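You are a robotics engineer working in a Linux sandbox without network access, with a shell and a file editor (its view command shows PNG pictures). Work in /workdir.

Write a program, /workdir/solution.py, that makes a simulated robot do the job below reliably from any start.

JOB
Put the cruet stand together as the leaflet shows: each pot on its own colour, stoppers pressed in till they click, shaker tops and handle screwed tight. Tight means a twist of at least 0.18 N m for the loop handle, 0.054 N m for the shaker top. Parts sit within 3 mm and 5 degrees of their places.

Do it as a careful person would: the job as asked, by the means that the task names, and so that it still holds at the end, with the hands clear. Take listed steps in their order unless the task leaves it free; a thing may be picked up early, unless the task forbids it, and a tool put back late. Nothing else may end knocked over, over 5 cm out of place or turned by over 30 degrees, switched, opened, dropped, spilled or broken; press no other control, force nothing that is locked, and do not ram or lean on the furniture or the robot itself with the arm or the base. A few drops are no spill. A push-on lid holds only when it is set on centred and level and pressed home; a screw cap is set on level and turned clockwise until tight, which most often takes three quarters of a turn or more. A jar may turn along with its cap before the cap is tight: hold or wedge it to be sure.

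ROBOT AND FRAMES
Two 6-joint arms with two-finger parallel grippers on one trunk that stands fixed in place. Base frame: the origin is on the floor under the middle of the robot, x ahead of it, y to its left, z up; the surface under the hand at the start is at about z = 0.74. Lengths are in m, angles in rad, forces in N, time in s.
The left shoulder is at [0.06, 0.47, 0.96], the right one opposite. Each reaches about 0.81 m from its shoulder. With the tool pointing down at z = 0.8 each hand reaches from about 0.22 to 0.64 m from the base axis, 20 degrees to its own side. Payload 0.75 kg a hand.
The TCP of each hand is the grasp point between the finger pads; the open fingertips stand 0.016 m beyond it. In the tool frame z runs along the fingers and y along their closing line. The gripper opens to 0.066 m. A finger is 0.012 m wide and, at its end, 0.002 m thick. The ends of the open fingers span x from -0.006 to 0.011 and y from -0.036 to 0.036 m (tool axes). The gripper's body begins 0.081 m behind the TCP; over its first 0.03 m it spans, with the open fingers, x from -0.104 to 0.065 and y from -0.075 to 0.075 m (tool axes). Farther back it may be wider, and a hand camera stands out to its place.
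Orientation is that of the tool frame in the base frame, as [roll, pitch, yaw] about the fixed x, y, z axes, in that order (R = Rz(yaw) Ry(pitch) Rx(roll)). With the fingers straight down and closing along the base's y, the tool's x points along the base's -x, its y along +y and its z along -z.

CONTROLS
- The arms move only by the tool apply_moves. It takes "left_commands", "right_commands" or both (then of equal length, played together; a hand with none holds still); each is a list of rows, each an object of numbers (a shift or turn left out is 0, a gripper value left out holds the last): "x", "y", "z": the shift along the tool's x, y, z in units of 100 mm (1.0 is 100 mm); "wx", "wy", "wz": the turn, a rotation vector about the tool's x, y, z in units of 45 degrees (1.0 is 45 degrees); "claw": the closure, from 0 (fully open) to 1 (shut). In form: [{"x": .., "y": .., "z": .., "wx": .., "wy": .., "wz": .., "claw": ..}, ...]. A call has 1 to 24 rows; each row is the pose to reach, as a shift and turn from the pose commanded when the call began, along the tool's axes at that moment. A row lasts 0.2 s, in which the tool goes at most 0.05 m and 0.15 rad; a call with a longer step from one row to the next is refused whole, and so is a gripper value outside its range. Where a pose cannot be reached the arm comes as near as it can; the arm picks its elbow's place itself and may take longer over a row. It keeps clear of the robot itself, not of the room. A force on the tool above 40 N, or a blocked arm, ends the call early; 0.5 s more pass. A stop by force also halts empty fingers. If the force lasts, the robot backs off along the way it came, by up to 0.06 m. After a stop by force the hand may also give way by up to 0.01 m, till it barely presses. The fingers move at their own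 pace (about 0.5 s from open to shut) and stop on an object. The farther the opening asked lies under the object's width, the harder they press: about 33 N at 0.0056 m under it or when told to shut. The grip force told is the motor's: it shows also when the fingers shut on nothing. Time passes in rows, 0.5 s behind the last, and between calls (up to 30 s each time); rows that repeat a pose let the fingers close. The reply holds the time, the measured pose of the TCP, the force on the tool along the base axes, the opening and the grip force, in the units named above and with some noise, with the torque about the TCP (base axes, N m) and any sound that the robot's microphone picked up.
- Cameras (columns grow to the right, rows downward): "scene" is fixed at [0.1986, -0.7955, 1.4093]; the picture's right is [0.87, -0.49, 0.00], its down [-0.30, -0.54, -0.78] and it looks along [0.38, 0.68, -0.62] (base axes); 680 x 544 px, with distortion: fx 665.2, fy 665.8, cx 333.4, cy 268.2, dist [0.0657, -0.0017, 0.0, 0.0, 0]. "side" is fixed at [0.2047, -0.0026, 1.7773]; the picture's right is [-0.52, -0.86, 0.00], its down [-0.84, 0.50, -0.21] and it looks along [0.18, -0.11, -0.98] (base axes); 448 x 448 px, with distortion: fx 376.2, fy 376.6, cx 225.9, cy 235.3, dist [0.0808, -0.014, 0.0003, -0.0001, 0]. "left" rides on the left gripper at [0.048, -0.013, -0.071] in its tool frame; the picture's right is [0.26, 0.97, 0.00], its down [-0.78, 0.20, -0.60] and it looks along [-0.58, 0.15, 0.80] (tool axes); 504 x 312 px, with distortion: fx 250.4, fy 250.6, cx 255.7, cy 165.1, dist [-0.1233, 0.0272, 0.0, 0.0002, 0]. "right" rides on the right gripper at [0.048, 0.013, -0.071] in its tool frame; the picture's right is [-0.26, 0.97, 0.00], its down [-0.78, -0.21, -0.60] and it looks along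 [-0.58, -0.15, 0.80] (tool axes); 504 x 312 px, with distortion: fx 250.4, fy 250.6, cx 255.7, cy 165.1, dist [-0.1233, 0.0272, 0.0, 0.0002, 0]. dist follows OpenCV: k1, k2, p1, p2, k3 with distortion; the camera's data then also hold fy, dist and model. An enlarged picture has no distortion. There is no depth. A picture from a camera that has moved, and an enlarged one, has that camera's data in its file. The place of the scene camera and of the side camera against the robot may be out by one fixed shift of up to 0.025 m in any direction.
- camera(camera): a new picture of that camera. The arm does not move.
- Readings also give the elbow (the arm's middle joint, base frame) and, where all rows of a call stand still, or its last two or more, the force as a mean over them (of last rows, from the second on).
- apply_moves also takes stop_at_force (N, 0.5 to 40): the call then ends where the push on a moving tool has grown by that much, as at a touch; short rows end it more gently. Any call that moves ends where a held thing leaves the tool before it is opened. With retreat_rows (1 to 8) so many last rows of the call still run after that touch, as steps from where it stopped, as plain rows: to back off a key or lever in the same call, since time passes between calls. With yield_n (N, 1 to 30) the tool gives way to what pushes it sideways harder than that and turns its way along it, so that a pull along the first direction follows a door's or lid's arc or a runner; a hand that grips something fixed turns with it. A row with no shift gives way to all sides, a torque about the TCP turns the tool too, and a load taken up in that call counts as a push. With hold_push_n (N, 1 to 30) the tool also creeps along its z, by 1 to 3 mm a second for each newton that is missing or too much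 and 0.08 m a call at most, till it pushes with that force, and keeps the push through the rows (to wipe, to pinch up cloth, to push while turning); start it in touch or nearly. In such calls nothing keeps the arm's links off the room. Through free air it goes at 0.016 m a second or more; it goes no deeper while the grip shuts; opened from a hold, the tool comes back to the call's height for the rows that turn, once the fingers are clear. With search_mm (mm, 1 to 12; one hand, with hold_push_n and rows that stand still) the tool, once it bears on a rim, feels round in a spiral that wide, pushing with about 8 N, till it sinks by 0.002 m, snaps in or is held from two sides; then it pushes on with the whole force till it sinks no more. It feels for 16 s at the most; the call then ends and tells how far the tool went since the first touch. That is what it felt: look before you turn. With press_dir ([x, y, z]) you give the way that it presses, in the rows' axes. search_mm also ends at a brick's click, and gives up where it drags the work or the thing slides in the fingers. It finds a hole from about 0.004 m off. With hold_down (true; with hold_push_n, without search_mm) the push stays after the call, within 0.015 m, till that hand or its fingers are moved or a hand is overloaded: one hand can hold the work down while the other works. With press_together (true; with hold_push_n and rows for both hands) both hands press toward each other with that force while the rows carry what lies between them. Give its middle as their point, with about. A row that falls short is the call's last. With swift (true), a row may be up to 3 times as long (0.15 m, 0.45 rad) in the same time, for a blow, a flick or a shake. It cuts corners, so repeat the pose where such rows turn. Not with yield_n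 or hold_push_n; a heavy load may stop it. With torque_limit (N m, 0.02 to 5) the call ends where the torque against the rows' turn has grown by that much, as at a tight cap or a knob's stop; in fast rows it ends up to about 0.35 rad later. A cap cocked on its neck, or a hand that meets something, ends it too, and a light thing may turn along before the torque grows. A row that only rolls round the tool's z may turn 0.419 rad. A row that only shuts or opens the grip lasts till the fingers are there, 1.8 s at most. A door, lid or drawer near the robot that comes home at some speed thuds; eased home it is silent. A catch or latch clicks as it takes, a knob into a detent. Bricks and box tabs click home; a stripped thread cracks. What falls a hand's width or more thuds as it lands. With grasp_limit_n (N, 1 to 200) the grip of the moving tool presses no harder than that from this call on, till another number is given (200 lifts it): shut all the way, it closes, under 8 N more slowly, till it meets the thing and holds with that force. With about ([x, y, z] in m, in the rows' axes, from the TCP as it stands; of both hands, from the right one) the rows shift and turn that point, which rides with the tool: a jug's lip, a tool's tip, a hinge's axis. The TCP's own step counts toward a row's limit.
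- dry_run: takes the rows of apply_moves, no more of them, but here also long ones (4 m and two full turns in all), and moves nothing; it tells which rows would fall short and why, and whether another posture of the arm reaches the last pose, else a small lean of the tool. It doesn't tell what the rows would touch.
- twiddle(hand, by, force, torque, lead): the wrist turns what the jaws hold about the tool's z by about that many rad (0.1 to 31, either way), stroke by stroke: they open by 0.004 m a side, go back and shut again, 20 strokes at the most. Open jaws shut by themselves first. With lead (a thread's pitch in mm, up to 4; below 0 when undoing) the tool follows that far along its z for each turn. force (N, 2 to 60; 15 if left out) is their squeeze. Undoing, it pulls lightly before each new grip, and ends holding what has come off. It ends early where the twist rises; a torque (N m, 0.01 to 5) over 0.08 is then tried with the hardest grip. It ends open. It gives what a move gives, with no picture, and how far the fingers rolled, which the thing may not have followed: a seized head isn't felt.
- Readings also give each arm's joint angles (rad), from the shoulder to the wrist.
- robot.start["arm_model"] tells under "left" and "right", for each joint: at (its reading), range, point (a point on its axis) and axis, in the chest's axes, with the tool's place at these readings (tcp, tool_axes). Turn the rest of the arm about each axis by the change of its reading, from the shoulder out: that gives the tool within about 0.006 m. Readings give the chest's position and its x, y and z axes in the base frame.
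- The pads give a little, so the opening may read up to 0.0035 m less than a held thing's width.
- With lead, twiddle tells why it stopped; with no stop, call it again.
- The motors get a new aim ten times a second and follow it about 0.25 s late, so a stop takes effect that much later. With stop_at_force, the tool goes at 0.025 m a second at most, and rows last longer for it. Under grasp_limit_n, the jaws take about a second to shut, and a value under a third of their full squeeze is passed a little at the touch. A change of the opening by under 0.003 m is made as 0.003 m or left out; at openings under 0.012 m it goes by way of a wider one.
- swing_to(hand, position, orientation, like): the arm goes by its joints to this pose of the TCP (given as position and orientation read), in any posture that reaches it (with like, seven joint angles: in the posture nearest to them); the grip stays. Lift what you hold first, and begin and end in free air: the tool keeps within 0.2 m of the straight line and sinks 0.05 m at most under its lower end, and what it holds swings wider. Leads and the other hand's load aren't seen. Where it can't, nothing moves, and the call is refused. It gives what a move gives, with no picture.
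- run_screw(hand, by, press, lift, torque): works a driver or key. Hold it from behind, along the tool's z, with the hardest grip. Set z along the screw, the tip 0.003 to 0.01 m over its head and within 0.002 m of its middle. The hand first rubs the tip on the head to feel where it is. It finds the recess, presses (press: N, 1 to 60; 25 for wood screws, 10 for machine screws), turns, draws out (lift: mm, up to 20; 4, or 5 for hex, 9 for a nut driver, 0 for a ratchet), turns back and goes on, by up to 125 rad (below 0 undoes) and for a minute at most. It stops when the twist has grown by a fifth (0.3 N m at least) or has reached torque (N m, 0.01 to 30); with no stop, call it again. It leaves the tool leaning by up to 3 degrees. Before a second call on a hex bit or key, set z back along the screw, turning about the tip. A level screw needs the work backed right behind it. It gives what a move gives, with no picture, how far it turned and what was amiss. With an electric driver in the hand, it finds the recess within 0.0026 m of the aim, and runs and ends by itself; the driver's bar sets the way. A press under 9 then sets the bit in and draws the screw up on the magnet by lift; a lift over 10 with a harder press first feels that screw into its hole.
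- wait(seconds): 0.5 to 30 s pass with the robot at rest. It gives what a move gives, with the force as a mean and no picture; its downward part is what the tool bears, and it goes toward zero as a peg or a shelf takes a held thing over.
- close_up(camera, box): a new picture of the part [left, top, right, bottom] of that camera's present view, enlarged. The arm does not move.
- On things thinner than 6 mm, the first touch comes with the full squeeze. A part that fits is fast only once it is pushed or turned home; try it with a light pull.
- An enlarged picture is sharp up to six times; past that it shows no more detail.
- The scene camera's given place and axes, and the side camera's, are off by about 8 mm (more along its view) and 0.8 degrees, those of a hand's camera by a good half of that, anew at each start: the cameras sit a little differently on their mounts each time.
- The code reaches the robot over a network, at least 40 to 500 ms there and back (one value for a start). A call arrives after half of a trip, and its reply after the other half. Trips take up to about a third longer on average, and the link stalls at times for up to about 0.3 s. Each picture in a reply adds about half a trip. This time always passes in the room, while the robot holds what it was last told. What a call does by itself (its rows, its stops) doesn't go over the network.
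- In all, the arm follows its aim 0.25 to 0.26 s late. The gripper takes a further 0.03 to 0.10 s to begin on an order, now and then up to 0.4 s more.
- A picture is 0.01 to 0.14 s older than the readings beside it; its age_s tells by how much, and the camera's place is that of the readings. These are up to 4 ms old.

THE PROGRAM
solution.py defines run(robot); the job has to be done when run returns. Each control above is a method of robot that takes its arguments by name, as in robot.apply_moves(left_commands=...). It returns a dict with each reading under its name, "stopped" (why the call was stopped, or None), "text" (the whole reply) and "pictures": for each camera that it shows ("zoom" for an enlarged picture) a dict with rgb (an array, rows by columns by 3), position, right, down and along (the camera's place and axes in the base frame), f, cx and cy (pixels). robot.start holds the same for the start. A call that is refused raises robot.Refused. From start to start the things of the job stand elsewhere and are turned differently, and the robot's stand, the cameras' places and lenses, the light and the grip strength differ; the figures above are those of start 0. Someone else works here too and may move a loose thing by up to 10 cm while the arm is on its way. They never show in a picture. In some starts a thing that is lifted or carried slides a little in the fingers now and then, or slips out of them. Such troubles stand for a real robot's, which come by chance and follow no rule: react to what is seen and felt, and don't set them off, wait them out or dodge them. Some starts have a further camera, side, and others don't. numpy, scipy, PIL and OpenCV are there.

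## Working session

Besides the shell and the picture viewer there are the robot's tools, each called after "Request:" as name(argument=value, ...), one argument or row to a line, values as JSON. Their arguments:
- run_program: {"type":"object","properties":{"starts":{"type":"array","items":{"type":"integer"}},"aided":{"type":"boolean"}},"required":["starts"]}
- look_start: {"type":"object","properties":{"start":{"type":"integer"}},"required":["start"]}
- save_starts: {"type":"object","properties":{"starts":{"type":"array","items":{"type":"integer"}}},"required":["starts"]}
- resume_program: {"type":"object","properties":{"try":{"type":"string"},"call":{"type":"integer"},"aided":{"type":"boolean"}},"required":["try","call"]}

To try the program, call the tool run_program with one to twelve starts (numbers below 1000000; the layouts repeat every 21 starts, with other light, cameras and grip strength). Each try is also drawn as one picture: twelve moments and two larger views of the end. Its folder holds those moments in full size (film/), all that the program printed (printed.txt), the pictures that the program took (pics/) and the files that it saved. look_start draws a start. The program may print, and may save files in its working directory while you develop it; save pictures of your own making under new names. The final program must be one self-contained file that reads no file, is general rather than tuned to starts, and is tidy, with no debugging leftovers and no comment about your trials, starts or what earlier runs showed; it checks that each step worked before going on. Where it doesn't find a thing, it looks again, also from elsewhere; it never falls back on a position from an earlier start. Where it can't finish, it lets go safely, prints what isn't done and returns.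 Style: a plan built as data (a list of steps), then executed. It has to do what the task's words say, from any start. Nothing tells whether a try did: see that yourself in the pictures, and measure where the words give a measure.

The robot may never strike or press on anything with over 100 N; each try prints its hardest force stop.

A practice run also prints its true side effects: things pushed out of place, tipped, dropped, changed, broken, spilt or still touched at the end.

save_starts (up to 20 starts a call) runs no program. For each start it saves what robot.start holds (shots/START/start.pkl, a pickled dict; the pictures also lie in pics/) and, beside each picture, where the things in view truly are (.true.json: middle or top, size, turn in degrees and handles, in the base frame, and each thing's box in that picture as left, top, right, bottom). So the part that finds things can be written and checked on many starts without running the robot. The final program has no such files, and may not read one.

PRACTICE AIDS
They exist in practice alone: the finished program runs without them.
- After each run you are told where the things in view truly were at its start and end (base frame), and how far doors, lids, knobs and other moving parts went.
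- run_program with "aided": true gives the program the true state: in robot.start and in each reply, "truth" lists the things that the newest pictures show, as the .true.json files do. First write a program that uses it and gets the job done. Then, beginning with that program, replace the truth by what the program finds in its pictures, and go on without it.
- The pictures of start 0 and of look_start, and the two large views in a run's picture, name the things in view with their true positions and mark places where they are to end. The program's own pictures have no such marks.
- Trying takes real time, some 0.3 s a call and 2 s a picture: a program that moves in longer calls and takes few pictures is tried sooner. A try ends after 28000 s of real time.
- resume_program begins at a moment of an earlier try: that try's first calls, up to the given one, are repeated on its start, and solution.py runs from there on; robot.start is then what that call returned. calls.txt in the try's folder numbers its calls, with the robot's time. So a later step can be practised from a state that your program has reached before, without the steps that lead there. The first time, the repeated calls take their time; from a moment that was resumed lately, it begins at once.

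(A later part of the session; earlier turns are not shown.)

```bash
cd /workdir && cat src/h_job.py
```

```text
from g_hands import *

# ------------------------------------------------------------------- the job

POTS = ('oil cruet', 'vinegar cruet', 'sauce cruet', 'salt shaker', 'pepper shaker', 'crock')
# What each part sits on, what guides it in, the height of its foot there and the length of its way in, in mm.
SEATS = {'collar': ('base', 'base', 12, 62), 'gallery': ('base', 'base', 42, 32),
         **{name: ('base', 'gallery', 12, 37.5) for name in POTS},
         **{sort + ' stopper': (sort + ' cruet', sort + ' cruet', 98, 10) for sort in ('oil', 'vinegar', 'sauce')},
         'first top': ('salt shaker', 'salt shaker', 58, 3), 'second top': ('pepper shaker', 'pepper shaker', 58, 3),
         'liner': ('crock', 'crock', 10, 42), 'lid': ('liner', 'liner', 44.6, 6.4), 'handle': ('base', 'base', 68, 6)}
# The TCP's height over the part's foot when it is tight and when it is just set on, the shut and the open gap,
# how far the part sinks and in how many turns, the push on it, the twist that is asked for, and over how many
# steps of the wrist that twist has to show.
Thread = collections.namedtuple('Thread', 'heights width gap sink turns push twist steps')
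THREADS = {'top': Thread((21 * MM, 17 * MM), 34.5 * MM, 44 * MM, 5.4 * MM, 1.5, 14, 0.054, 7),
           'handle': Thread((147 * MM, 147 * MM), 7 * MM, OPEN, 6 * MM, 4, 6, 0.18, 1)}
WRIST_STEP = 15 * DEG
BASE_RADIUS = 0.0855
TRIES = 7

PLAN = [('find', 'base'), ('station', 'base'),
        ('fit', 'collar'),
        ('fit', 'gallery'), ('align', 'gallery'),
        ('fit', 'oil cruet'), ('fit', 'vinegar cruet'), ('fit', 'sauce cruet'),
        ('fit', 'oil stopper'), ('click', 'oil stopper'),
        ('fit', 'vinegar stopper'), ('click', 'vinegar stopper'),
        ('fit', 'sauce stopper'), ('click', 'sauce stopper'),
        ('fit', 'salt shaker'), ('fit', 'pepper shaker'),
        ('fit', 'first top'), ('screw', 'first top'), ('fit', 'second top'), ('screw', 'second top'),
        ('fit', 'crock'), ('fit', 'liner'), ('fit', 'lid'),
        ('fit', 'handle'), ('screw', 'handle')]


def lane_gap(start, ends, points):
    """How near the points come to the base's rim as it slides from start to each of the ends."""
    way, points = (ends - start)[:, None, :2], (points - start)[:, :2]
    share = np.clip((points * way).sum(-1) / ((way * way).sum(-1) + 1e-9), 0, 1)
    return np.linalg.norm(points - share[..., None] * way, axis=2).min(1) - BASE_RADIUS


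class Job(Hands):
    """The steps of the plan. Each one does nothing where its work is done, and raises Trouble where it fails."""

    def __init__(self, robot):
        super().__init__(robot)
        self.surveyed = False
        for name, (host, guide, height, entry) in SEATS.items():
            thing = self.things[name]
            well = around(WELLS.index(thing.colour)) if name in POTS else 0
            thing.host, thing.guide = self.things[host], self.things[guide]
            thing.socket, thing.entry = (well + height * EZ) * MM, entry * MM

    def find(self, base):
        if not self.surveyed:
            self.survey()
            self.surveyed = True

    def station(self, base):
        """Slide the base to where an upright hand reaches all that has to be screwed."""
        for _ in range(16):
            start = base.pose[:3, 3]
            if self.things['collar'].fitted or self.reach(start[None], [0])[0] > 0.2:
                return
            goal, blockers = self.berth()
            if blockers:
                lane = [pillar(place, BASE_RADIUS + 0.005) for place in np.linspace(start, goal, 10)]
                self.make_room(blockers[0], lane)
                self.fetch(blockers[0], None, lane)
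            else:
                self.drag(goal)
        raise Trouble('the base does not come within reach')

    def reach(self, places, turns):
        """How easily an upright hand gets over the shakers and the handle, with the base at each of the places."""
        points = [self.things[name].socket + 0.11 * EZ for name in ('salt shaker', 'pepper shaker')] + [0.23 * EZ]
        points = carry(pose(places[:, None], (heading(self.base.pose[:3, 0]) + np.array(turns))[:, None] * EZ), np.array(points))
        eases = [ease(arm.solve(tool_pose(points, heading(points - arm.shoulder)))) for arm in self.arms]
        return np.max(eases, 0).min((1, 2))

    def berth(self):
        """The best place for the base, and the things that stand in the way there."""
        start, places = self.base.pose[:3, 3], self.table(0.08)
        farther = np.max([np.linalg.norm((places - arm.shoulder)[:, :2], axis=1) for arm in self.arms], 0)
        cost = (3 * np.linalg.norm(places - start, axis=1) + 12 * np.maximum(farther - 0.62, 0)
                + 400 * np.maximum(0.32 - self.reach(places, (-0.4, 0, 0.4)), 0))
        blocked = {}
        for thing in self.standing(self.base):
            gap = lane_gap(start, places, thing.skin)
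            blocked[thing] = gap < min(0.012, lane_gap(start, start[None], thing.skin)[0] - MM)
            bother = {'rest': np.inf, 'gallery': 3, 'handle': 2}.get(thing.kind, 1.2) + 100 * thing.stuck
            cost += np.where(blocked[thing], bother, 0.5 * np.exp(-np.abs(gap) / 0.015))
        if not np.isfinite(cost).any():
            raise Trouble('there is no room for the base')
        best = cost.argmin()
        log('berth', start, places[best], 'cost %.1f' % cost[best], [thing.name for thing in blocked if blocked[thing][best]])
        return places[best], [thing for thing in blocked if blocked[thing][best]]

    def drag(self, goal):
        """Pull the base along the table by its post; it is too heavy to be lifted."""
        base = self.base
        shifts = pose(np.linspace(0, 1, 5)[:, None] * (goal - base.pose[:3, 3]))
        cost = np.max([self.handling(base, shift @ base.pose, 0.012) for shift in shifts], 0)
        grasp = self.choose(base, cost + 3 * GRASPS['base'].awkward)
        log('drag cost %.1f' % cost.min())
        arm = grasp.arm
        if self.take(base, grasp):
            aim = end = pose((goal - base.pose[:3, 3]) * (1, 1, 0) + 3 * MM * EZ) @ arm.tool
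            for attempt in range(5):
                stopped = arm.line(aim, step=0.006, pressed=attempt > 0, rest=3)
                short = (end - arm.tool)[:3, 3] * (1, 1, 0)
                log('  drag', (end - arm.tool)[:3, 3] * 1e3, arm.force, arm.gap * 1e3)
                if stopped or np.linalg.norm(short) < 4 * MM:
                    break
                if np.linalg.norm(short + (aim - end)[:3, 3]) < 0.025:
                    aim = pose(short) @ aim
            self.free_base(arm)

    def free_base(self, arm):
        base, arm.load = self.base, None
        base.pose = level(arm.tool @ arm.hold, base.shape)
        arm.relax()
        arm.jaws(0.024)
        arm.line(self.backed_off(arm, arm.tool))
        self.find_base()

    def fit(self, thing):
        """Put a part into its place, and see that it sits there."""
        if thing.fitted:
            return
        self.make_room(thing)
        arm = self.fetch(thing, thing.seat)
        snaps = arm.snaps
        seat, left = self.insert(arm)
        fit = self.let_go(arm, seat)
        thing.fast = thing.kind == 'stopper' and arm.snaps > snaps
        T = fit.pose if seen(thing, fit.support) else seat
        if not (thing.fast or left < 3.5 * MM and seen(thing, fit.support) and self.sits(thing, T)):
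            T, support = self.inspect(thing, (0, 6 * MM))
            if not seen(thing, support):
                raise Lost(thing)
            if not self.sits(thing, T):
                thing.pose = T
                raise Trouble('the %s does not sit in its place' % thing.name)
        thing.pose, thing.fitted = plumb(T, grip_point(thing), seat[2, 3]), True

    def sits(self, thing, T):
        off = (T - thing.seat)[:3, 3]
        log('sits', thing.name, off * 1e3, '%.1f' % (lean(T) / DEG))
        return np.linalg.norm(off[:2]) < 4.5 * MM and abs(off[2] - 0.7 * MM) < 3 * MM and lean(T) < 4.5 * DEG

    def align(self, gallery):
        """Turn the gallery on the post till its rings stand over their wells."""
        if any(self.things[name].fitted for name in POTS):
            return
        for _ in range(6):
            angle = gap_between(gallery.pose, gallery.seat)[5]
            log('align', angle / DEG)
            if abs(angle) < 1.5 * DEG:
                return
            start = self.handling(gallery, gallery.pose, 0.012) + 3 * GRASPS['gallery'].awkward
            for share in (1, 0.5, 0.25):
                turns = spin(EZ, np.linspace(0, share * angle, 5)[1:])
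                cost = start + np.max([self.handling(gallery, gallery.pose @ turn, 0.006) for turn in turns], 0)
                if cost.min() < 8:
                    break
            grasp = self.choose(gallery, cost)
            arm, goal = grasp.arm, gallery.pose @ turns[-1]
            if self.take(gallery, grasp):
                angle = gap_between(gallery.pose, goal)[5]
                turns = spin(EZ, np.linspace(0, angle, int(abs(angle) / 0.1) + 2)[1:])
                arm.follow(arm.solve(gallery.pose @ turns @ np.linalg.inv(gallery.pose) @ arm.tool), 0.01)
                fit = self.let_go(arm, gallery.pose @ spin(EZ, gap_between(gallery.pose, arm.tool @ arm.hold)[5]))
                if not seen(gallery, fit.support):
                    raise Lost(gallery)
                gallery.pose = plumb(fit.pose, grip_point(gallery), gallery.seat[2, 3])
        raise Trouble('the gallery does not line up with the wells')

    def click(self, stopper):
        """Press a stopper home with the shut fingertips, harder and harder till it is heard to snap in."""
        if stopper.fast:
            return
        if self.failures:
            stopper.pose = plumb(self.inspect(stopper)[0], grip_point(stopper), stopper.pose[2, 3])
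        tilts = np.arange(-30, 31, 10)[:, None] * DEG
        crown = stopper.pose[:3, 3] + 2 * stopper.shape.middle
        tools = tool_pose(crown, AZIMUTHS, tilts) @ pose((-2 * MM, 0, -FINGERTIPS))
        cost = np.array([burden(arm, tools, 0, self.space(stopper)) + (tilts / 0.2) ** 2 for arm in self.arms])
        if not np.isfinite(cost).any():
            raise Trouble('no hand gets over the %s' % stopper.name)
        side, way, azimuth = cheapest(cost)
        arm, goal = self.arms[side], tools[way, azimuth]
        self.attempt = goal
        self.make_way(arm)
        arm.jaws(0)
        self.go(arm, arm.solve(raised(goal, 0.025)))
        snaps = arm.snaps
        arm.line(raised(goal, 0.008))
        arm.settle(raised(goal, 0.005), FINGERTIPS * EZ, 1.2 * MM, 2)
        arm.line(raised(goal, -0.002), step=0.004)
        for newtons in range(8, 50, 5):
            stopped = arm.press(goal, newtons)
            log('  press', newtons, gap_between(goal, arm.tool) / np.repeat([MM, DEG], 3), arm.force)
            if arm.snaps > snaps or stopped or np.linalg.norm((goal - arm.tool)[:3, 3]) > 8 * MM:
                break
        arm.relax()
        arm.line(raised(goal, 0.03))
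        stopper.fast = arm.snaps > snaps
        if not stopper.fast:
            raise Trouble('the %s has not clicked' % stopper.name)

    def sweep(self, thing, point):
        """The arm, and the longest run of its joint angles, in which the open hand can turn round the thing."""
        tools, runs = tool_pose(point, np.arange(72) * 5 * DEG), []
        for arm in self.arms:
            qs = arm.solve(tools)
            free = np.isfinite(burden(arm, tools, THREADS[thing.kind].gap + 2 * MM, self.space(thing), 0.015))
            order = qs[:, 5].argsort()
            labels, count = ndimage.label((free & (np.abs(qs[:, 5]) < 2.6))[order])
            runs += [(arm, qs[order][labels == k + 1]) for k in range(count)]
        if not any(len(qs) > 6 for _, qs in runs):
            raise Trouble('no hand has room to turn the %s' % thing.name)
        return max(runs, key=lambda run: len(run[1]) + 10 * min(ease(run[1]).max(), 0.4))

    def screw(self, thing):
        """Turn a part clockwise, stroke by stroke, till the wrist feels the twist and the part is seen to be down."""
        if thing.fast:
            return
        thread = THREADS[thing.kind]
        bottom = thing.seat[2, 3] - thread.sink
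        arm, qs = self.sweep(thing, np.append(thing.pose[:2, 3], bottom + thread.heights[0]))
        centre, (low, high) = arm.place(qs[0] * (1, 1, 1, 1, 1, 0)), qs[[0, -1], 5]
        log('sweep', arm.side, qs[0] / DEG, high / DEG)
        self.make_way(arm)
        arm.jaws(thread.gap)
        self.go_over(arm, arm.place(qs[0]))
        fit = self.measure(arm, thing, (2, 2, 1.5), (1.5, 1.5, 6), 8 * MM)
        if seen(thing, fit.support - 0.08):
            thing.pose = plumb(fit.pose, grip_point(thing), thing.pose[2, 3])
            centre[:2, 3] = thing.pose[:2, 3]
        idle, twists = arm.idle_twist(), []
        for _ in range(int((thread.turns + 3) * 2 * np.pi / min(high - low, np.pi))):
            start, foot = low, thing.pose[2, 3]
            if thing.kind == 'handle':
                start += (heading(centre[:3, 1]) - heading(thing.pose[:3, 0]) - low) % np.pi
            height = foot + np.interp(foot - bottom, (0, thread.sink), thread.heights)
            goal = raised(centre, height - centre[2, 3]) @ spin(EZ, start)
            arm.roll(start - arm.q[5], 0.4)
            if not twists:
                arm.line(raised(goal, 0.018))
                arm.settle(raised(goal, 0.018), 0.01 * EZ, 1.5 * MM, 2)
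            arm.line(goal, step=0.008)
            arm.settle(goal, 0.01 * EZ, 1.2 * MM)
            tight = self.stroke(arm, thing, high, idle, twists)
            foot -= (arm.q[5] - start) / (2 * np.pi) * thread.sink / thread.turns
            thing.pose = pose((*thing.pose[:2, 3], max(foot, bottom)), heading(arm.tool[:3, 1]) * EZ)
            if tight:
                break
        arm.lift(0.03)
        thing.pose = plumb(thing.pose, np.zeros(3), bottom)
        T, support = self.inspect(thing, (0, thread.sink))
        if not seen(thing, support):
            raise Lost(thing)
        thing.pose = plumb(T, grip_point(thing), np.clip(T[2, 3], bottom, bottom + thread.sink))
        thing.fast = tight and T[2, 3] - bottom < 0.6 * thread.sink
        if not thing.fast:
            raise Trouble('the %s is not screwed tight' % thing.name)

    def stroke(self, arm, thing, end, idle, twists):
        """Grip, bear down and turn the wrist to end; returns whether the part has become tight."""
        thread, goal, tight, push = THREADS[thing.kind], arm.tool, False, 0
        arm.jaws(0)
        gripped = abs(arm.gap - thread.width) < 3.5 * MM
        while gripped and arm.force[2] < thread.push - 2 and push < thread.push + 6:
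            push += min(thread.push - arm.force[2], 8)
            arm.press(goal, push)
        first = len(twists); log('stroke gap %.1f push %.1f' % (arm.gap * 1e3, push), (arm.tool - goal)[:3, 3] * 1e3, arm.force)  # dev
        while gripped and not tight and arm.q[5] < end - 4 * DEG:
            gripped = not arm.roll(min(end - arm.q[5], WRIST_STEP), 0.1)
            twists.append(arm.twist - idle)
            tight = len(twists) >= thread.steps and np.mean(twists[-thread.steps:]) > 1.6 * thread.twist
        log('   idle %.2f' % idle, np.array(twists[first:]), (arm.tool - goal)[:3, 3] * 1e3, arm.force, 'gap %.1f' % (arm.gap * 1e3))
        arm.relax()
        arm.jaws(thread.gap)
        if not gripped:
            arm.lift(0.03)
            raise Lost(thing)
        return tight

    def recover(self, trouble):
        """Get the hands free, and find again what has gone astray."""
        for arm in self.arms:
            arm.relax()
            if arm.load is self.base:
                self.free_base(arm)
            elif arm.load and arm.load.fitted:
                self.let_go(arm, arm.load.pose)
            elif arm.load:
                arm.jaws(0)
                self.put_away(arm)
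            else:
                arm.jaws(arm.gap + 0.006)
        if isinstance(trouble, Lost):
            self.relocate(trouble.thing)

    def relocate(self, thing):
        """Find the stand anew if the thing is part of it; any other thing is marked as missing."""
        if thing is self.base or thing.fitted:
            self.find_base()
        if thing.fitted:
            T, support = self.inspect(thing)
            if seen(thing, support):
                thing.pose = plumb(T, grip_point(thing), thing.pose[2, 3])
        elif thing is not self.base:
            self.clue, thing.pose = thing.middle, None

    def carry_out(self, plan):
        """Work through the steps, going back over the earlier ones after each trouble; returns what is left, and why."""
        reached, trouble = 0, None
        while self.failures < TRIES:
            try:
                if trouble:
                    self.recover(trouble)
                if self.surveyed and self.missing():
                    self.search([self.clue], fallen=True)
                for index, (action, name) in enumerate(plan):
                    if index > reached:
                        reached, self.failures, self.shunned = index, 0, []
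                        log('==', action, name); self.checkpoint()  # dev
                    getattr(self, action)(self.things[name])
                return [], None
            except (Trouble, self.robot.Refused) as error:
                log('TROUBLE', repr(error))
                trouble, self.failures = error, self.failures + 1
                self.shunned.append(self.attempt)
        return plan[reached:], trouble

    def checkpoint(self): pass  # dev

    def withdraw(self):
        """Put down what is held, and bring both hands clear."""
        for action in (self.recover, *[lambda _, arm=arm: self.park(arm) for arm in self.arms]):
            try:
                action(None)
            except (Trouble, self.robot.Refused) as error:
                print('While withdrawing:', error)


def run(robot):
    job = Job(robot)
    left, trouble = job.carry_out(PLAN)
    job.withdraw()
    if left:
        print('Stopped, because %s. Not done: %s.' % (trouble, ', '.join('%s %s' % step for step in left)))
    else:
        print('The cruet stand is put together.')
```

```bash
cd /workdir && cat src/a_math.py src/b_arm.py src/e_plan.py
```

```text
import collections
import copy
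import functools

import cv2
import numpy as np
from scipy import ndimage
from scipy.spatial import ConvexHull
from scipy.spatial.transform import Rotation

MM = 0.001
DEG = np.pi / 180
TABLE = 0.74
EX, EY, EZ = np.eye(3)
AZIMUTHS = np.arange(36) * 10 * DEG


LOG = []


def log(*a):
    for sink in LOG: sink(*a)


class Trouble(Exception):
    """A step did not work out; the text says what was seen or felt."""


class Lost(Trouble):
    def __init__(self, thing):
        super().__init__('the %s is not where it was expected' % thing.name)
        self.thing = thing


# ------------------------------------------------------------------ geometry

def unit(v):
    v = np.asarray(v, float)
    return v / (np.linalg.norm(v, axis=-1, keepdims=True) + 1e-12)


def wrap(angle):
    return (angle + np.pi) % (2 * np.pi) - np.pi


def pose(shift=(0, 0, 0), turn=(0, 0, 0)):
    """4 x 4 transform(s) from shift(s) and rotation vector(s)."""
    shift, turn = np.broadcast_arrays(np.asarray(shift, float), np.asarray(turn, float))
    T = np.zeros(shift.shape[:-1] + (4, 4))
    T[..., :3, :3] = Rotation.from_rotvec(np.array(turn).reshape(-1, 3)).as_matrix().reshape(T[..., :3, :3].shape)
    T[..., :3, 3] = shift
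    T[..., 3, 3] = 1
    return T


def spin(axis, angle):
    return pose(turn=np.asarray(angle, float)[..., None] * axis)


def nudge(six):
    return pose(six[..., :3], six[..., 3:])


def gap_between(A, B):
    """Shift and rotation vector that lead from A to B, in A's axes."""
    D = np.linalg.inv(A) @ B
    turn = Rotation.from_matrix(D[..., :3, :3].reshape(-1, 3, 3)).as_rotvec()
    return np.concatenate([D[..., :3, 3], turn.reshape(D.shape[:-2] + (3,))], -1)


def carry(T, points):
    return points @ np.swapaxes(T[..., :3, :3], -1, -2) + T[..., None, :3, 3]


def raised(T, height):
    return pose(np.asarray(height, float)[..., None] * EZ) @ T


def heading(v):
    return np.arctan2(v[..., 1], v[..., 0])


def lean(T):
    return np.arccos(np.clip(T[..., 2, 2], -1, 1))


def plumb(T, point, height):
    """T stood upright at this height, with a point of it kept over the same spot."""
    return pose((*carry(T, point[None])[0, :2], height), EZ * heading(T[:3, 0]))


def leeway(T, frame, shifts, turns):
    """Covariance of a nudge of T, from spreads along (mm) and about (degrees) the axes of frame."""
    effect = gap_between(T, frame @ nudge(np.eye(6) * 1e-4) @ np.linalg.inv(frame) @ T) / 1e-4
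    spread = np.r_[np.broadcast_to(shifts, 3) * MM, np.broadcast_to(turns, 3) * DEG]
    return effect.T * spread ** 2 @ effect


def tool_pose(point, azimuth, tilt=0.0, roll=0.0):
    """Fingers down, swung by tilt toward azimuth; with no roll the camera is on the trailing side."""
    return pose(point) @ spin(EZ, azimuth) @ spin(EY, np.pi - np.asarray(tilt)) @ spin(EZ, roll)


# ---------------------------------------------------------------- kinematics

SHOULDER = {'left': np.array([0.06, 0.47, 0.96]), 'right': np.array([0.06, -0.47, 0.96])}
JOINT_SIGN = {'left': np.array([-1, 1, 1, -1, 1, -1]), 'right': np.ones(6)}
UPPER_ARM, ELBOW_CRANK, FOREARM, HAND = 0.30585, 0.19595, 0.3, 0.1997
JOINT_LOW = np.array([-2.0, -1.6, 0.2, -2.8, -1.7, -2.82])
JOINT_HIGH = np.array([2.0, 1.22, 2.55, 2.8, 2.05, 2.82])


def forward(shoulder, q):
    """Tool pose, and each joint's axis and a point on it."""
    q = np.asarray(q, float)
    waist = pose(shoulder, q[..., :1] * EZ)
    upper = waist @ spin(EY, q[..., 1] + ELBOW_CRANK)
    elbow = upper @ pose(UPPER_ARM * EZ, (q[..., 2:3] - ELBOW_CRANK) * EY)
    forearm = elbow @ pose(FOREARM * EZ, q[..., 3:4] * EZ)
    wrist = forearm @ spin(EY, q[..., 4])
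    tool = wrist @ pose(HAND * EZ, q[..., 5:] * EZ)
    links = (waist, 2), (upper, 1), (elbow, 1), (forearm, 2), (wrist, 1), (tool, 2)
    return tool, np.stack([T[..., :3, k] for T, k in links], -2), np.stack([T[..., :3, 3] for T, _ in links], -2)


def refine(shoulder, q, T):
    """Rounded joint readings, sharpened by the tool pose T that was read with them."""
    tool, axes, points = forward(shoulder, q)
    J = np.hstack([np.cross(axes, tool[:3, 3] - points), axes])
    miss = (gap_between(tool, T).reshape(2, 3) @ tool[:3, :3].T).ravel()
    weighted = J * np.repeat([100, 3], 3)
    return q + np.linalg.solve(weighted @ J.T + 0.5 * np.eye(6), weighted @ miss)


def inverse(shoulder, T):
    """Joint angles with the elbow up and the wrist bent forward; the elbow reads 0 where T is too far."""
    w = T[..., :3, 3] - HAND * T[..., :3, 2] - shoulder
    cosine = ((w * w).sum(-1) - UPPER_ARM ** 2 - FOREARM ** 2) / (2 * UPPER_ARM * FOREARM)
    bend = np.arccos(np.clip(cosine, -1, 1))
    waist = heading(w)
    upper = (np.arctan2(np.hypot(w[..., 0], w[..., 1]), w[..., 2])
             - np.arctan2(FOREARM * np.sin(bend), UPPER_ARM + FOREARM * np.cos(bend)))
    M = spin(EY, -upper - bend) @ spin(EZ, -waist) @ T
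    return np.stack([waist, upper - ELBOW_CRANK, np.where(cosine < 1, bend + ELBOW_CRANK, 0),
                     np.arctan2(M[..., 1, 2], M[..., 0, 2]), np.arccos(np.clip(M[..., 2, 2], -1, 1)),
                     np.arctan2(M[..., 2, 1], -M[..., 2, 0])], -1)
from a_math import *


GIVE = np.array([0.3, 0.19, 0.28, 0.4, 0.4, 0]) * DEG


def camera_frame(picture):
    axes = np.stack([picture['right'], picture['down'], picture['along']], 1)
    return pose(picture['position'], Rotation.from_matrix(axes).as_rotvec())


class Arm:
    """One arm, driven in true joint angles, with its sag and joint play taken out of the commands."""

    def __init__(self, robot, side):
        self.robot, self.side = robot, side
        self.errors = np.zeros(15)
        self.slack, self.trim = np.zeros(6), np.zeros(6)
        self.read(robot.start)
        self.first_picture = robot.start['pictures'][side]
        self.told_mount = np.linalg.inv(forward(SHOULDER[side], self.reading)[0]) @ camera_frame(self.first_picture)
        self.sent, self.snaps, self.biases = self.reading, 0, []
        self.load = self.hold = self.grasp = self.source = None

    def read(self, reply):
        side = self.side
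        T = pose(reply[side + '_position'], Rotation.from_euler('xyz', reply[side + '_orientation']).as_rotvec())
        self.reading = refine(SHOULDER[side], np.delete(reply[side + '_joint angles'], 2) * JOINT_SIGN[side], T)
        self.gap = reply[side + '_finger_gap']
        self.twist = reply[side + '_torque'][2]
        self.force = np.array(reply[side + '_force'])

    @property
    def offset(self):
        return self.errors[:6]

    @property
    def shoulder(self):
        return SHOULDER[self.side] + self.errors[6:9]

    @property
    def bias(self):
        """As held things have shown it: how far the middle of the pads lies aside, and the camera ahead."""
        return np.clip(np.median(self.biases or [(0, 0)], 0), -3 * MM, 3 * MM)

    @property
    def mount(self):
        return self.told_mount @ nudge(self.errors[9:]) @ pose(self.bias[1] * EZ)

    @property
    def pads(self):
        return self.bias[0] * EY

    @property
    def q(self):
        return self.reading + self.offset

    @property
    def tool(self):
        return self.place(self.q)

    def place(self, q):
        return forward(self.shoulder, q)[0]

    def solve(self, T):
        return inverse(self.shoulder, T)

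    def aim(self, q, slack):
        """The command under which the joints come to rest at the reading q."""
        wrist, tip = np.linalg.norm(forward(np.zeros(3), q)[2][4:, :2], axis=1)
        droop = 2.16 * wrist + 0.8 * tip - 0.28
        sag = np.array([0, droop, 0.58, 0, 1.5 * (tip - wrist), 0])
        play = np.array([0.27, 0.18 + 0.48 * droop, 0.38, 0.1, 0.06, 0.22])
        return q + (play * slack - sag) * DEG

    def call(self, name, **arguments):
        reply = getattr(self.robot, name)(**arguments)
        self.read(reply)
        self.snaps += 'snap' in str(reply.get('heard'))
        log('    STOPPED', self.side, reply['stopped'], self.force) if reply['stopped'] else None
        log('    HEARD', reply.get('heard')) if reply.get('heard') else None
        if reply['stopped']:
            self.sent, self.slack, self.trim = self.reading, np.zeros(6), np.zeros(6)
        if self.load and self.gap < self.grasp.width - 5 * MM:
            thing, self.load = self.load, None
            thing.pose = self.tool @ self.hold
            raise Lost(thing)
        return reply

    def follow(self, path, step=0.04, claw=None, rest=0, pressed=False, strain=None, **options):
        """Go through these joint angles; returns why the robot stopped early, if it did.

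        A pressed arm is held back by something, so its command is not where its readings suggest."""
        q, slack, legs = self.sent if pressed else self.reading, self.slack, []
        last = first = self.aim(q, slack)
        for goal in np.reshape(path, (-1, 6)) - self.offset:
            way = goal - q if strain is None else strain
            slack = np.where(np.abs(way) > 0.04 * DEG, np.sign(way), slack)
            line = self.place(np.linspace(q, goal, 9))
            pace = np.linalg.norm(gap_between(line[:-1], line[1:]).reshape(-1, 2, 3), axis=2).max(0) * 8
            for between in np.linspace(q, goal, int(max(pace[0] / step, pace[1] / 0.135)) + 2)[1:]:
                command = self.aim(between, slack)
                hop = np.linalg.norm(gap_between(*self.place([last, command])).reshape(2, 3), axis=1)
                legs += [(c, slack) for c in np.linspace(last, command, int(max(hop / (0.049, 0.148))) + 2)[1:]]
                last = command
            q = goal
        legs, self.sent = legs + legs[-1:] * rest, q
        while legs:
            batch, legs = legs[:24], legs[24:]
            moves = gap_between(self.place(first), self.place([c for c, _ in batch]))
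            first, self.slack = batch[-1]
            stopped = self.rows(moves, claw, **options)
            if stopped:
                return stopped
        return None

    def rows(self, moves, claw=None, **options):
        scaled = np.reshape(moves, (-1, 6)) / np.repeat([0.1, np.pi / 4], 3)
        rows = [dict(zip(('x', 'y', 'z', 'wx', 'wy', 'wz'), map(float, row))) for row in scaled]
        if claw is not None:
            rows = [dict(row, claw=float(claw)) for row in rows]
        return self.call('apply_moves', **{self.side + '_commands': rows}, **options)['stopped']

    def line(self, goal, step=0.02, **options):
        """Straight to this pose of the tool."""
        start = self.place(self.sent + self.offset) if options.get('pressed') else self.tool
        way = gap_between(start, goal)
        count = int(max(np.linalg.norm(way[:3]) / step, np.linalg.norm(way[3:]) / 0.12)) + 1
        path = self.solve(start @ nudge(np.linspace(0, 1, count + 1)[1:, None] * way))
        return self.follow(np.unwrap(np.vstack([self.q, path]), axis=0)[1:], step * 1.2, **options)

    def settle(self, goal, point, within, tries=3):
        """Bring a point that rides with the tool over where it would be with the tool at goal.

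        The big joints have much play, so the last millimetres are made up without turning them back."""
        point = np.append(point, 1)
        for attempt in range(tries):
            now = self.tool
            miss, turn = ((goal - now) @ point)[:3], now[:3, :3] @ gap_between(now, goal)[3:]
            if np.linalg.norm(miss * (1, 1, 0.6)) > 3.5 * MM or np.linalg.norm(turn) > 1.6 * DEG:
                self.line(goal)
            elif np.linalg.norm(miss[:2]) > within:
                _, axes, points = forward(self.shoulder, self.q)
                weights = 1 / np.r_[np.array([0.3, 0.3, 2]) * MM, [0.8 * DEG] * 3]
                J = np.hstack([np.cross(axes, (now @ point)[:3] - points), axes]) * weights
                for _ in range(3):
                    change = np.linalg.solve(J @ J.T + np.eye(6) / (1.2 * DEG) ** 2, J @ (np.r_[miss, turn] * weights))
                    J[:3] *= (change * self.slack >= 0)[:3, None]
                self.follow(self.q + 0.75 * change)
            else:
                break
        return ((goal - self.tool) @ point)[:3]

    def lift(self, height, step=0.02, **options):
        return self.line(raised(self.tool, height), step, **options)

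    def roll(self, angle, pace, **options):
        """Turn the last joint alone; what the arm presses with stays on."""
        moves = np.linspace(0, angle, int(abs(angle) / pace) + 2)[1:, None] * np.eye(6)[5]
        stopped = self.rows(moves, **options)
        self.sent = np.append(self.sent[:5], self.reading[5])
        return stopped

    def idle_twist(self):
        """What the wrist's own friction reads as when it turns clockwise in free air."""
        twists = []
        for _ in range(5):
            self.roll(5 * DEG, 0.1)
            twists.append(self.twist)
        return np.median(twists[1:])

    def press(self, goal, newtons):
        """Bear straight down with about this force, keeping the tool over goal and turned like it."""
        now = self.tool
        level = self.q + wrap(self.solve(raised(goal, now[2, 3] - goal[2, 3])) - self.q)
        _, axes, points = forward(self.shoulder, self.q)
        strain = GIVE * (np.cross(axes, now[:3, 3] - points) @ (-newtons * EZ))
        self.trim += 0.6 * (level - self.q)
        return self.follow(level + strain + self.trim, 0.006, pressed=True, strain=strain)

    def relax(self):
        """Stop pressing: bring the command back to where the arm is."""
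        way = gap_between(*self.place([self.aim(self.sent, self.slack), self.aim(self.reading, 0)]))
        self.sent, self.slack, self.trim = self.reading, np.zeros(6), np.zeros(6)
        count = int(max(np.linalg.norm(way.reshape(2, 3), axis=1) / (0.045, 0.14))) + 1
        self.rows(np.linspace(0, 1, count + 1)[1:, None] * way)

    def jaws(self, gap, **options):
        self.rows(np.zeros(6), np.clip(1 - gap / 0.066, 0, 1), **options)
from d_view import *


# ------------------------------------------------------------------ planning

class Thing:
    """A part of the kit or of its surroundings; pose is None while it is not known where it is."""

    def __init__(self, name, kind, colour):
        self.name, self.kind, self.colour, self.shape = name, kind, colour, SHAPES[kind]
        self.pose = None
        self.doubtful = self.stuck = self.fitted = self.fast = False
        self.host = self.guide = self.socket = self.entry = None

    @property
    def seat(self):
        """Where the thing belongs on its host."""
        return self.host.pose @ pose(self.socket)

    @property
    def mouth(self):
        """Where the thing is when, on its way down, it first meets its guide."""
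        return self.guide.pose @ pose((*self.socket[:2], self.entry + (self.seat - self.guide.pose)[2, 3]))

    @property
    def middle(self):
        return carry(self.pose, self.shape.middle[None])[0]

    @property
    def skin(self):
        return carry(self.pose, self.shape.skin)


def block(xs, ys, zs):
    return np.stack(np.meshgrid(xs, ys, zs), -1).reshape(-1, 3) * MM


BODY_SKIN = np.vstack([block((-19, 19), np.linspace(-75, 75, 9), (-76, -110)),
                       block((0,), np.linspace(-66, 66, 8), (-76,)),
                       block((38, 62), (-22, 0, 22), (-68, -100)),
                       block((-104, -83, -62, -41), (-24, 0, 24), (-81,)),
                       block((-104,), (-24, 24), (-105, -130)),
                       block((-40, 40), (-40, 40), (-135, -170, -210))])
TRUNK = rod((0, 0, 0), (0, 0, 1500), 150)


def hand_skin(gap):
    """Points on the gripper, and the distance that each is to keep."""
    finger = FINGER_SKIN + (0, gap / 2, 0)
    points = np.vstack([finger, finger * (1, -1, 1), BODY_SKIN])
    return points, np.interp(points[:, 2], (-0.1, -0.06, 0.01), (0.008, 0.002, 0))


def solids_of(shape, T):
    return np.hstack([carry(T, shape.solids[:, :3]), shape.solids[:, 3:6] @ T[:3, :3].T, shape.solids[:, 6:]])


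def room(points, keep, solids, horizon=0.04):
    """For each set of points (sets x points x 3), how far it stays from the solids, up to horizon."""
    flat = points.reshape(-1, 3)
    free = np.full(len(flat), horizon)
    for start, axis, (r0, z0, dr, dz) in zip(solids[:, :3], solids[:, 3:6], solids[:, 6:]):
        middle, extent = start + axis * (z0 + dz / 2), np.abs(axis) * dz / 2 + max(r0, r0 + dr) + horizon
        near = np.flatnonzero(np.abs(flat[:, 0] - middle[0]) < extent[0])
        near = near[(np.abs(flat[near, 1:] - middle[1:]) < extent[1:]).all(1)]
        if len(near):
            away = flat[near] - middle
            z = away @ axis
            side = np.sqrt(np.abs((away * away).sum(1) - z * z)) - r0 - dr * np.clip(z / dz + 0.5, 0, 1)
            end = np.abs(z) - dz / 2
            distance = np.where((side > 0) & (end > 0), np.hypot(side, end), np.maximum(side, end))
            free[near] = np.minimum(free[near], distance)
    return (free.reshape(points.shape[:-1]) - keep).min(-1)


def ease(q):
    """How far the joints are from their limits, from a stretched elbow and from a straight wrist."""
    limits = np.minimum(q - JOINT_LOW, JOINT_HIGH - q).min(-1)
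    return np.minimum(limits, np.minimum(q[..., 2] - 0.45, q[..., 4] - 0.2))


class Space:
    """What a hand keeps clear of: solids, a ground that rises where nothing is known, and poses that have failed."""

    def __init__(self, solids, ground, shunned):
        self.solids, self.ground, self.shunned = np.vstack([TRUNK, solids]), ground, shunned

    def headroom(self, points, keep):
        return (points[..., 2] - self.ground(points) - keep).min(-1)


def burden(arm, tools, gap, space, rise=0.03):
    """Cost of standing at each of these tool poses; infinite where the arm cannot or the hand would touch."""
    q = arm.solve(tools)
    margin = np.minimum(ease(q), ease(arm.solve(raised(tools, rise))))
    cost = np.full(margin.shape, np.inf)
    able = margin > 0
    skin, keep = hand_skin(gap)
    able[able] = space.headroom(carry(tools[able], skin), 2 * keep) > 0.8 * MM
    able[able] = room(carry(tools[able], BODY_SKIN - 0.03 * EZ), 0.008, TRUNK[None]) > 0
    clearance = room(carry(tools[able], skin), keep, space.solids, 0.025)
    cost[able] = np.where(clearance > 0, 3 * np.exp(-margin[able] / 0.15) + 3 * np.exp(-np.abs(clearance) / 0.003)
                          + 0.05 * q[able][..., 3] ** 2 + 0.02 * q[able][..., 5] ** 2, np.inf)
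    for failed in space.shunned if able.any() else ():
        cost[able] += 5 * np.exp(-((gap_between(failed, tools[able]) / np.repeat([0.03, 0.6], 3)) ** 2).sum(-1))
    return cost


def route(arm, start, goal, space, load):
    """Joint angles that lead from start to goal, up, over and down again."""
    skin, keep = hand_skin(arm.gap)
    skin, keep = np.vstack([skin, load]), np.r_[keep, np.zeros(len(load))]

    def clearance(points):
        return np.minimum(room(points, keep, space.solids), space.headroom(points, keep))

    def ladder(q):
        rungs = [q]
        for above in arm.solve(raised(arm.place(q), np.arange(1, 6) * 0.028)):
            if ease(above) < -0.05 or np.abs(above - rungs[-1]).max() > 0.5:
                break
            rungs.append(above)
        return rungs + [rungs[-1] - (0, 0.1 * k, 0, 0, 0, 0) for k in range(1, 8)]

    up, down = ladder(start), ladder(goal)
    for i, j in sorted(np.ndindex(len(up), len(down)), key=lambda pair: sum(pair) + 0.2 * abs(pair[0] - pair[1])):
        ends = carry(arm.place([up[i], down[j]]), skin)
        length = max(np.linalg.norm(ends[1] - ends[0], axis=1).max(), 0.15 * np.abs(up[i] - down[j]).max())
        if ends[..., 2].min() < TABLE + min(0.115, 0.6 * length) or clearance(ends).min() <= 0:
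            continue
        share = np.linspace(0, 1, int(length / 0.012) + 3)
        wanted = np.minimum(0.022, (clearance(ends) + 0.5 * length * np.stack([share, 1 - share], 1)).min(1) - 2 * MM)
        if (clearance(carry(arm.place(up[i] + share[:, None] * (down[j] - up[i])), skin)) > wanted).all():
            return np.array(up[1:i + 1] + down[j::-1])
    raise Trouble('there is no free way for the %s arm' % arm.side)
```

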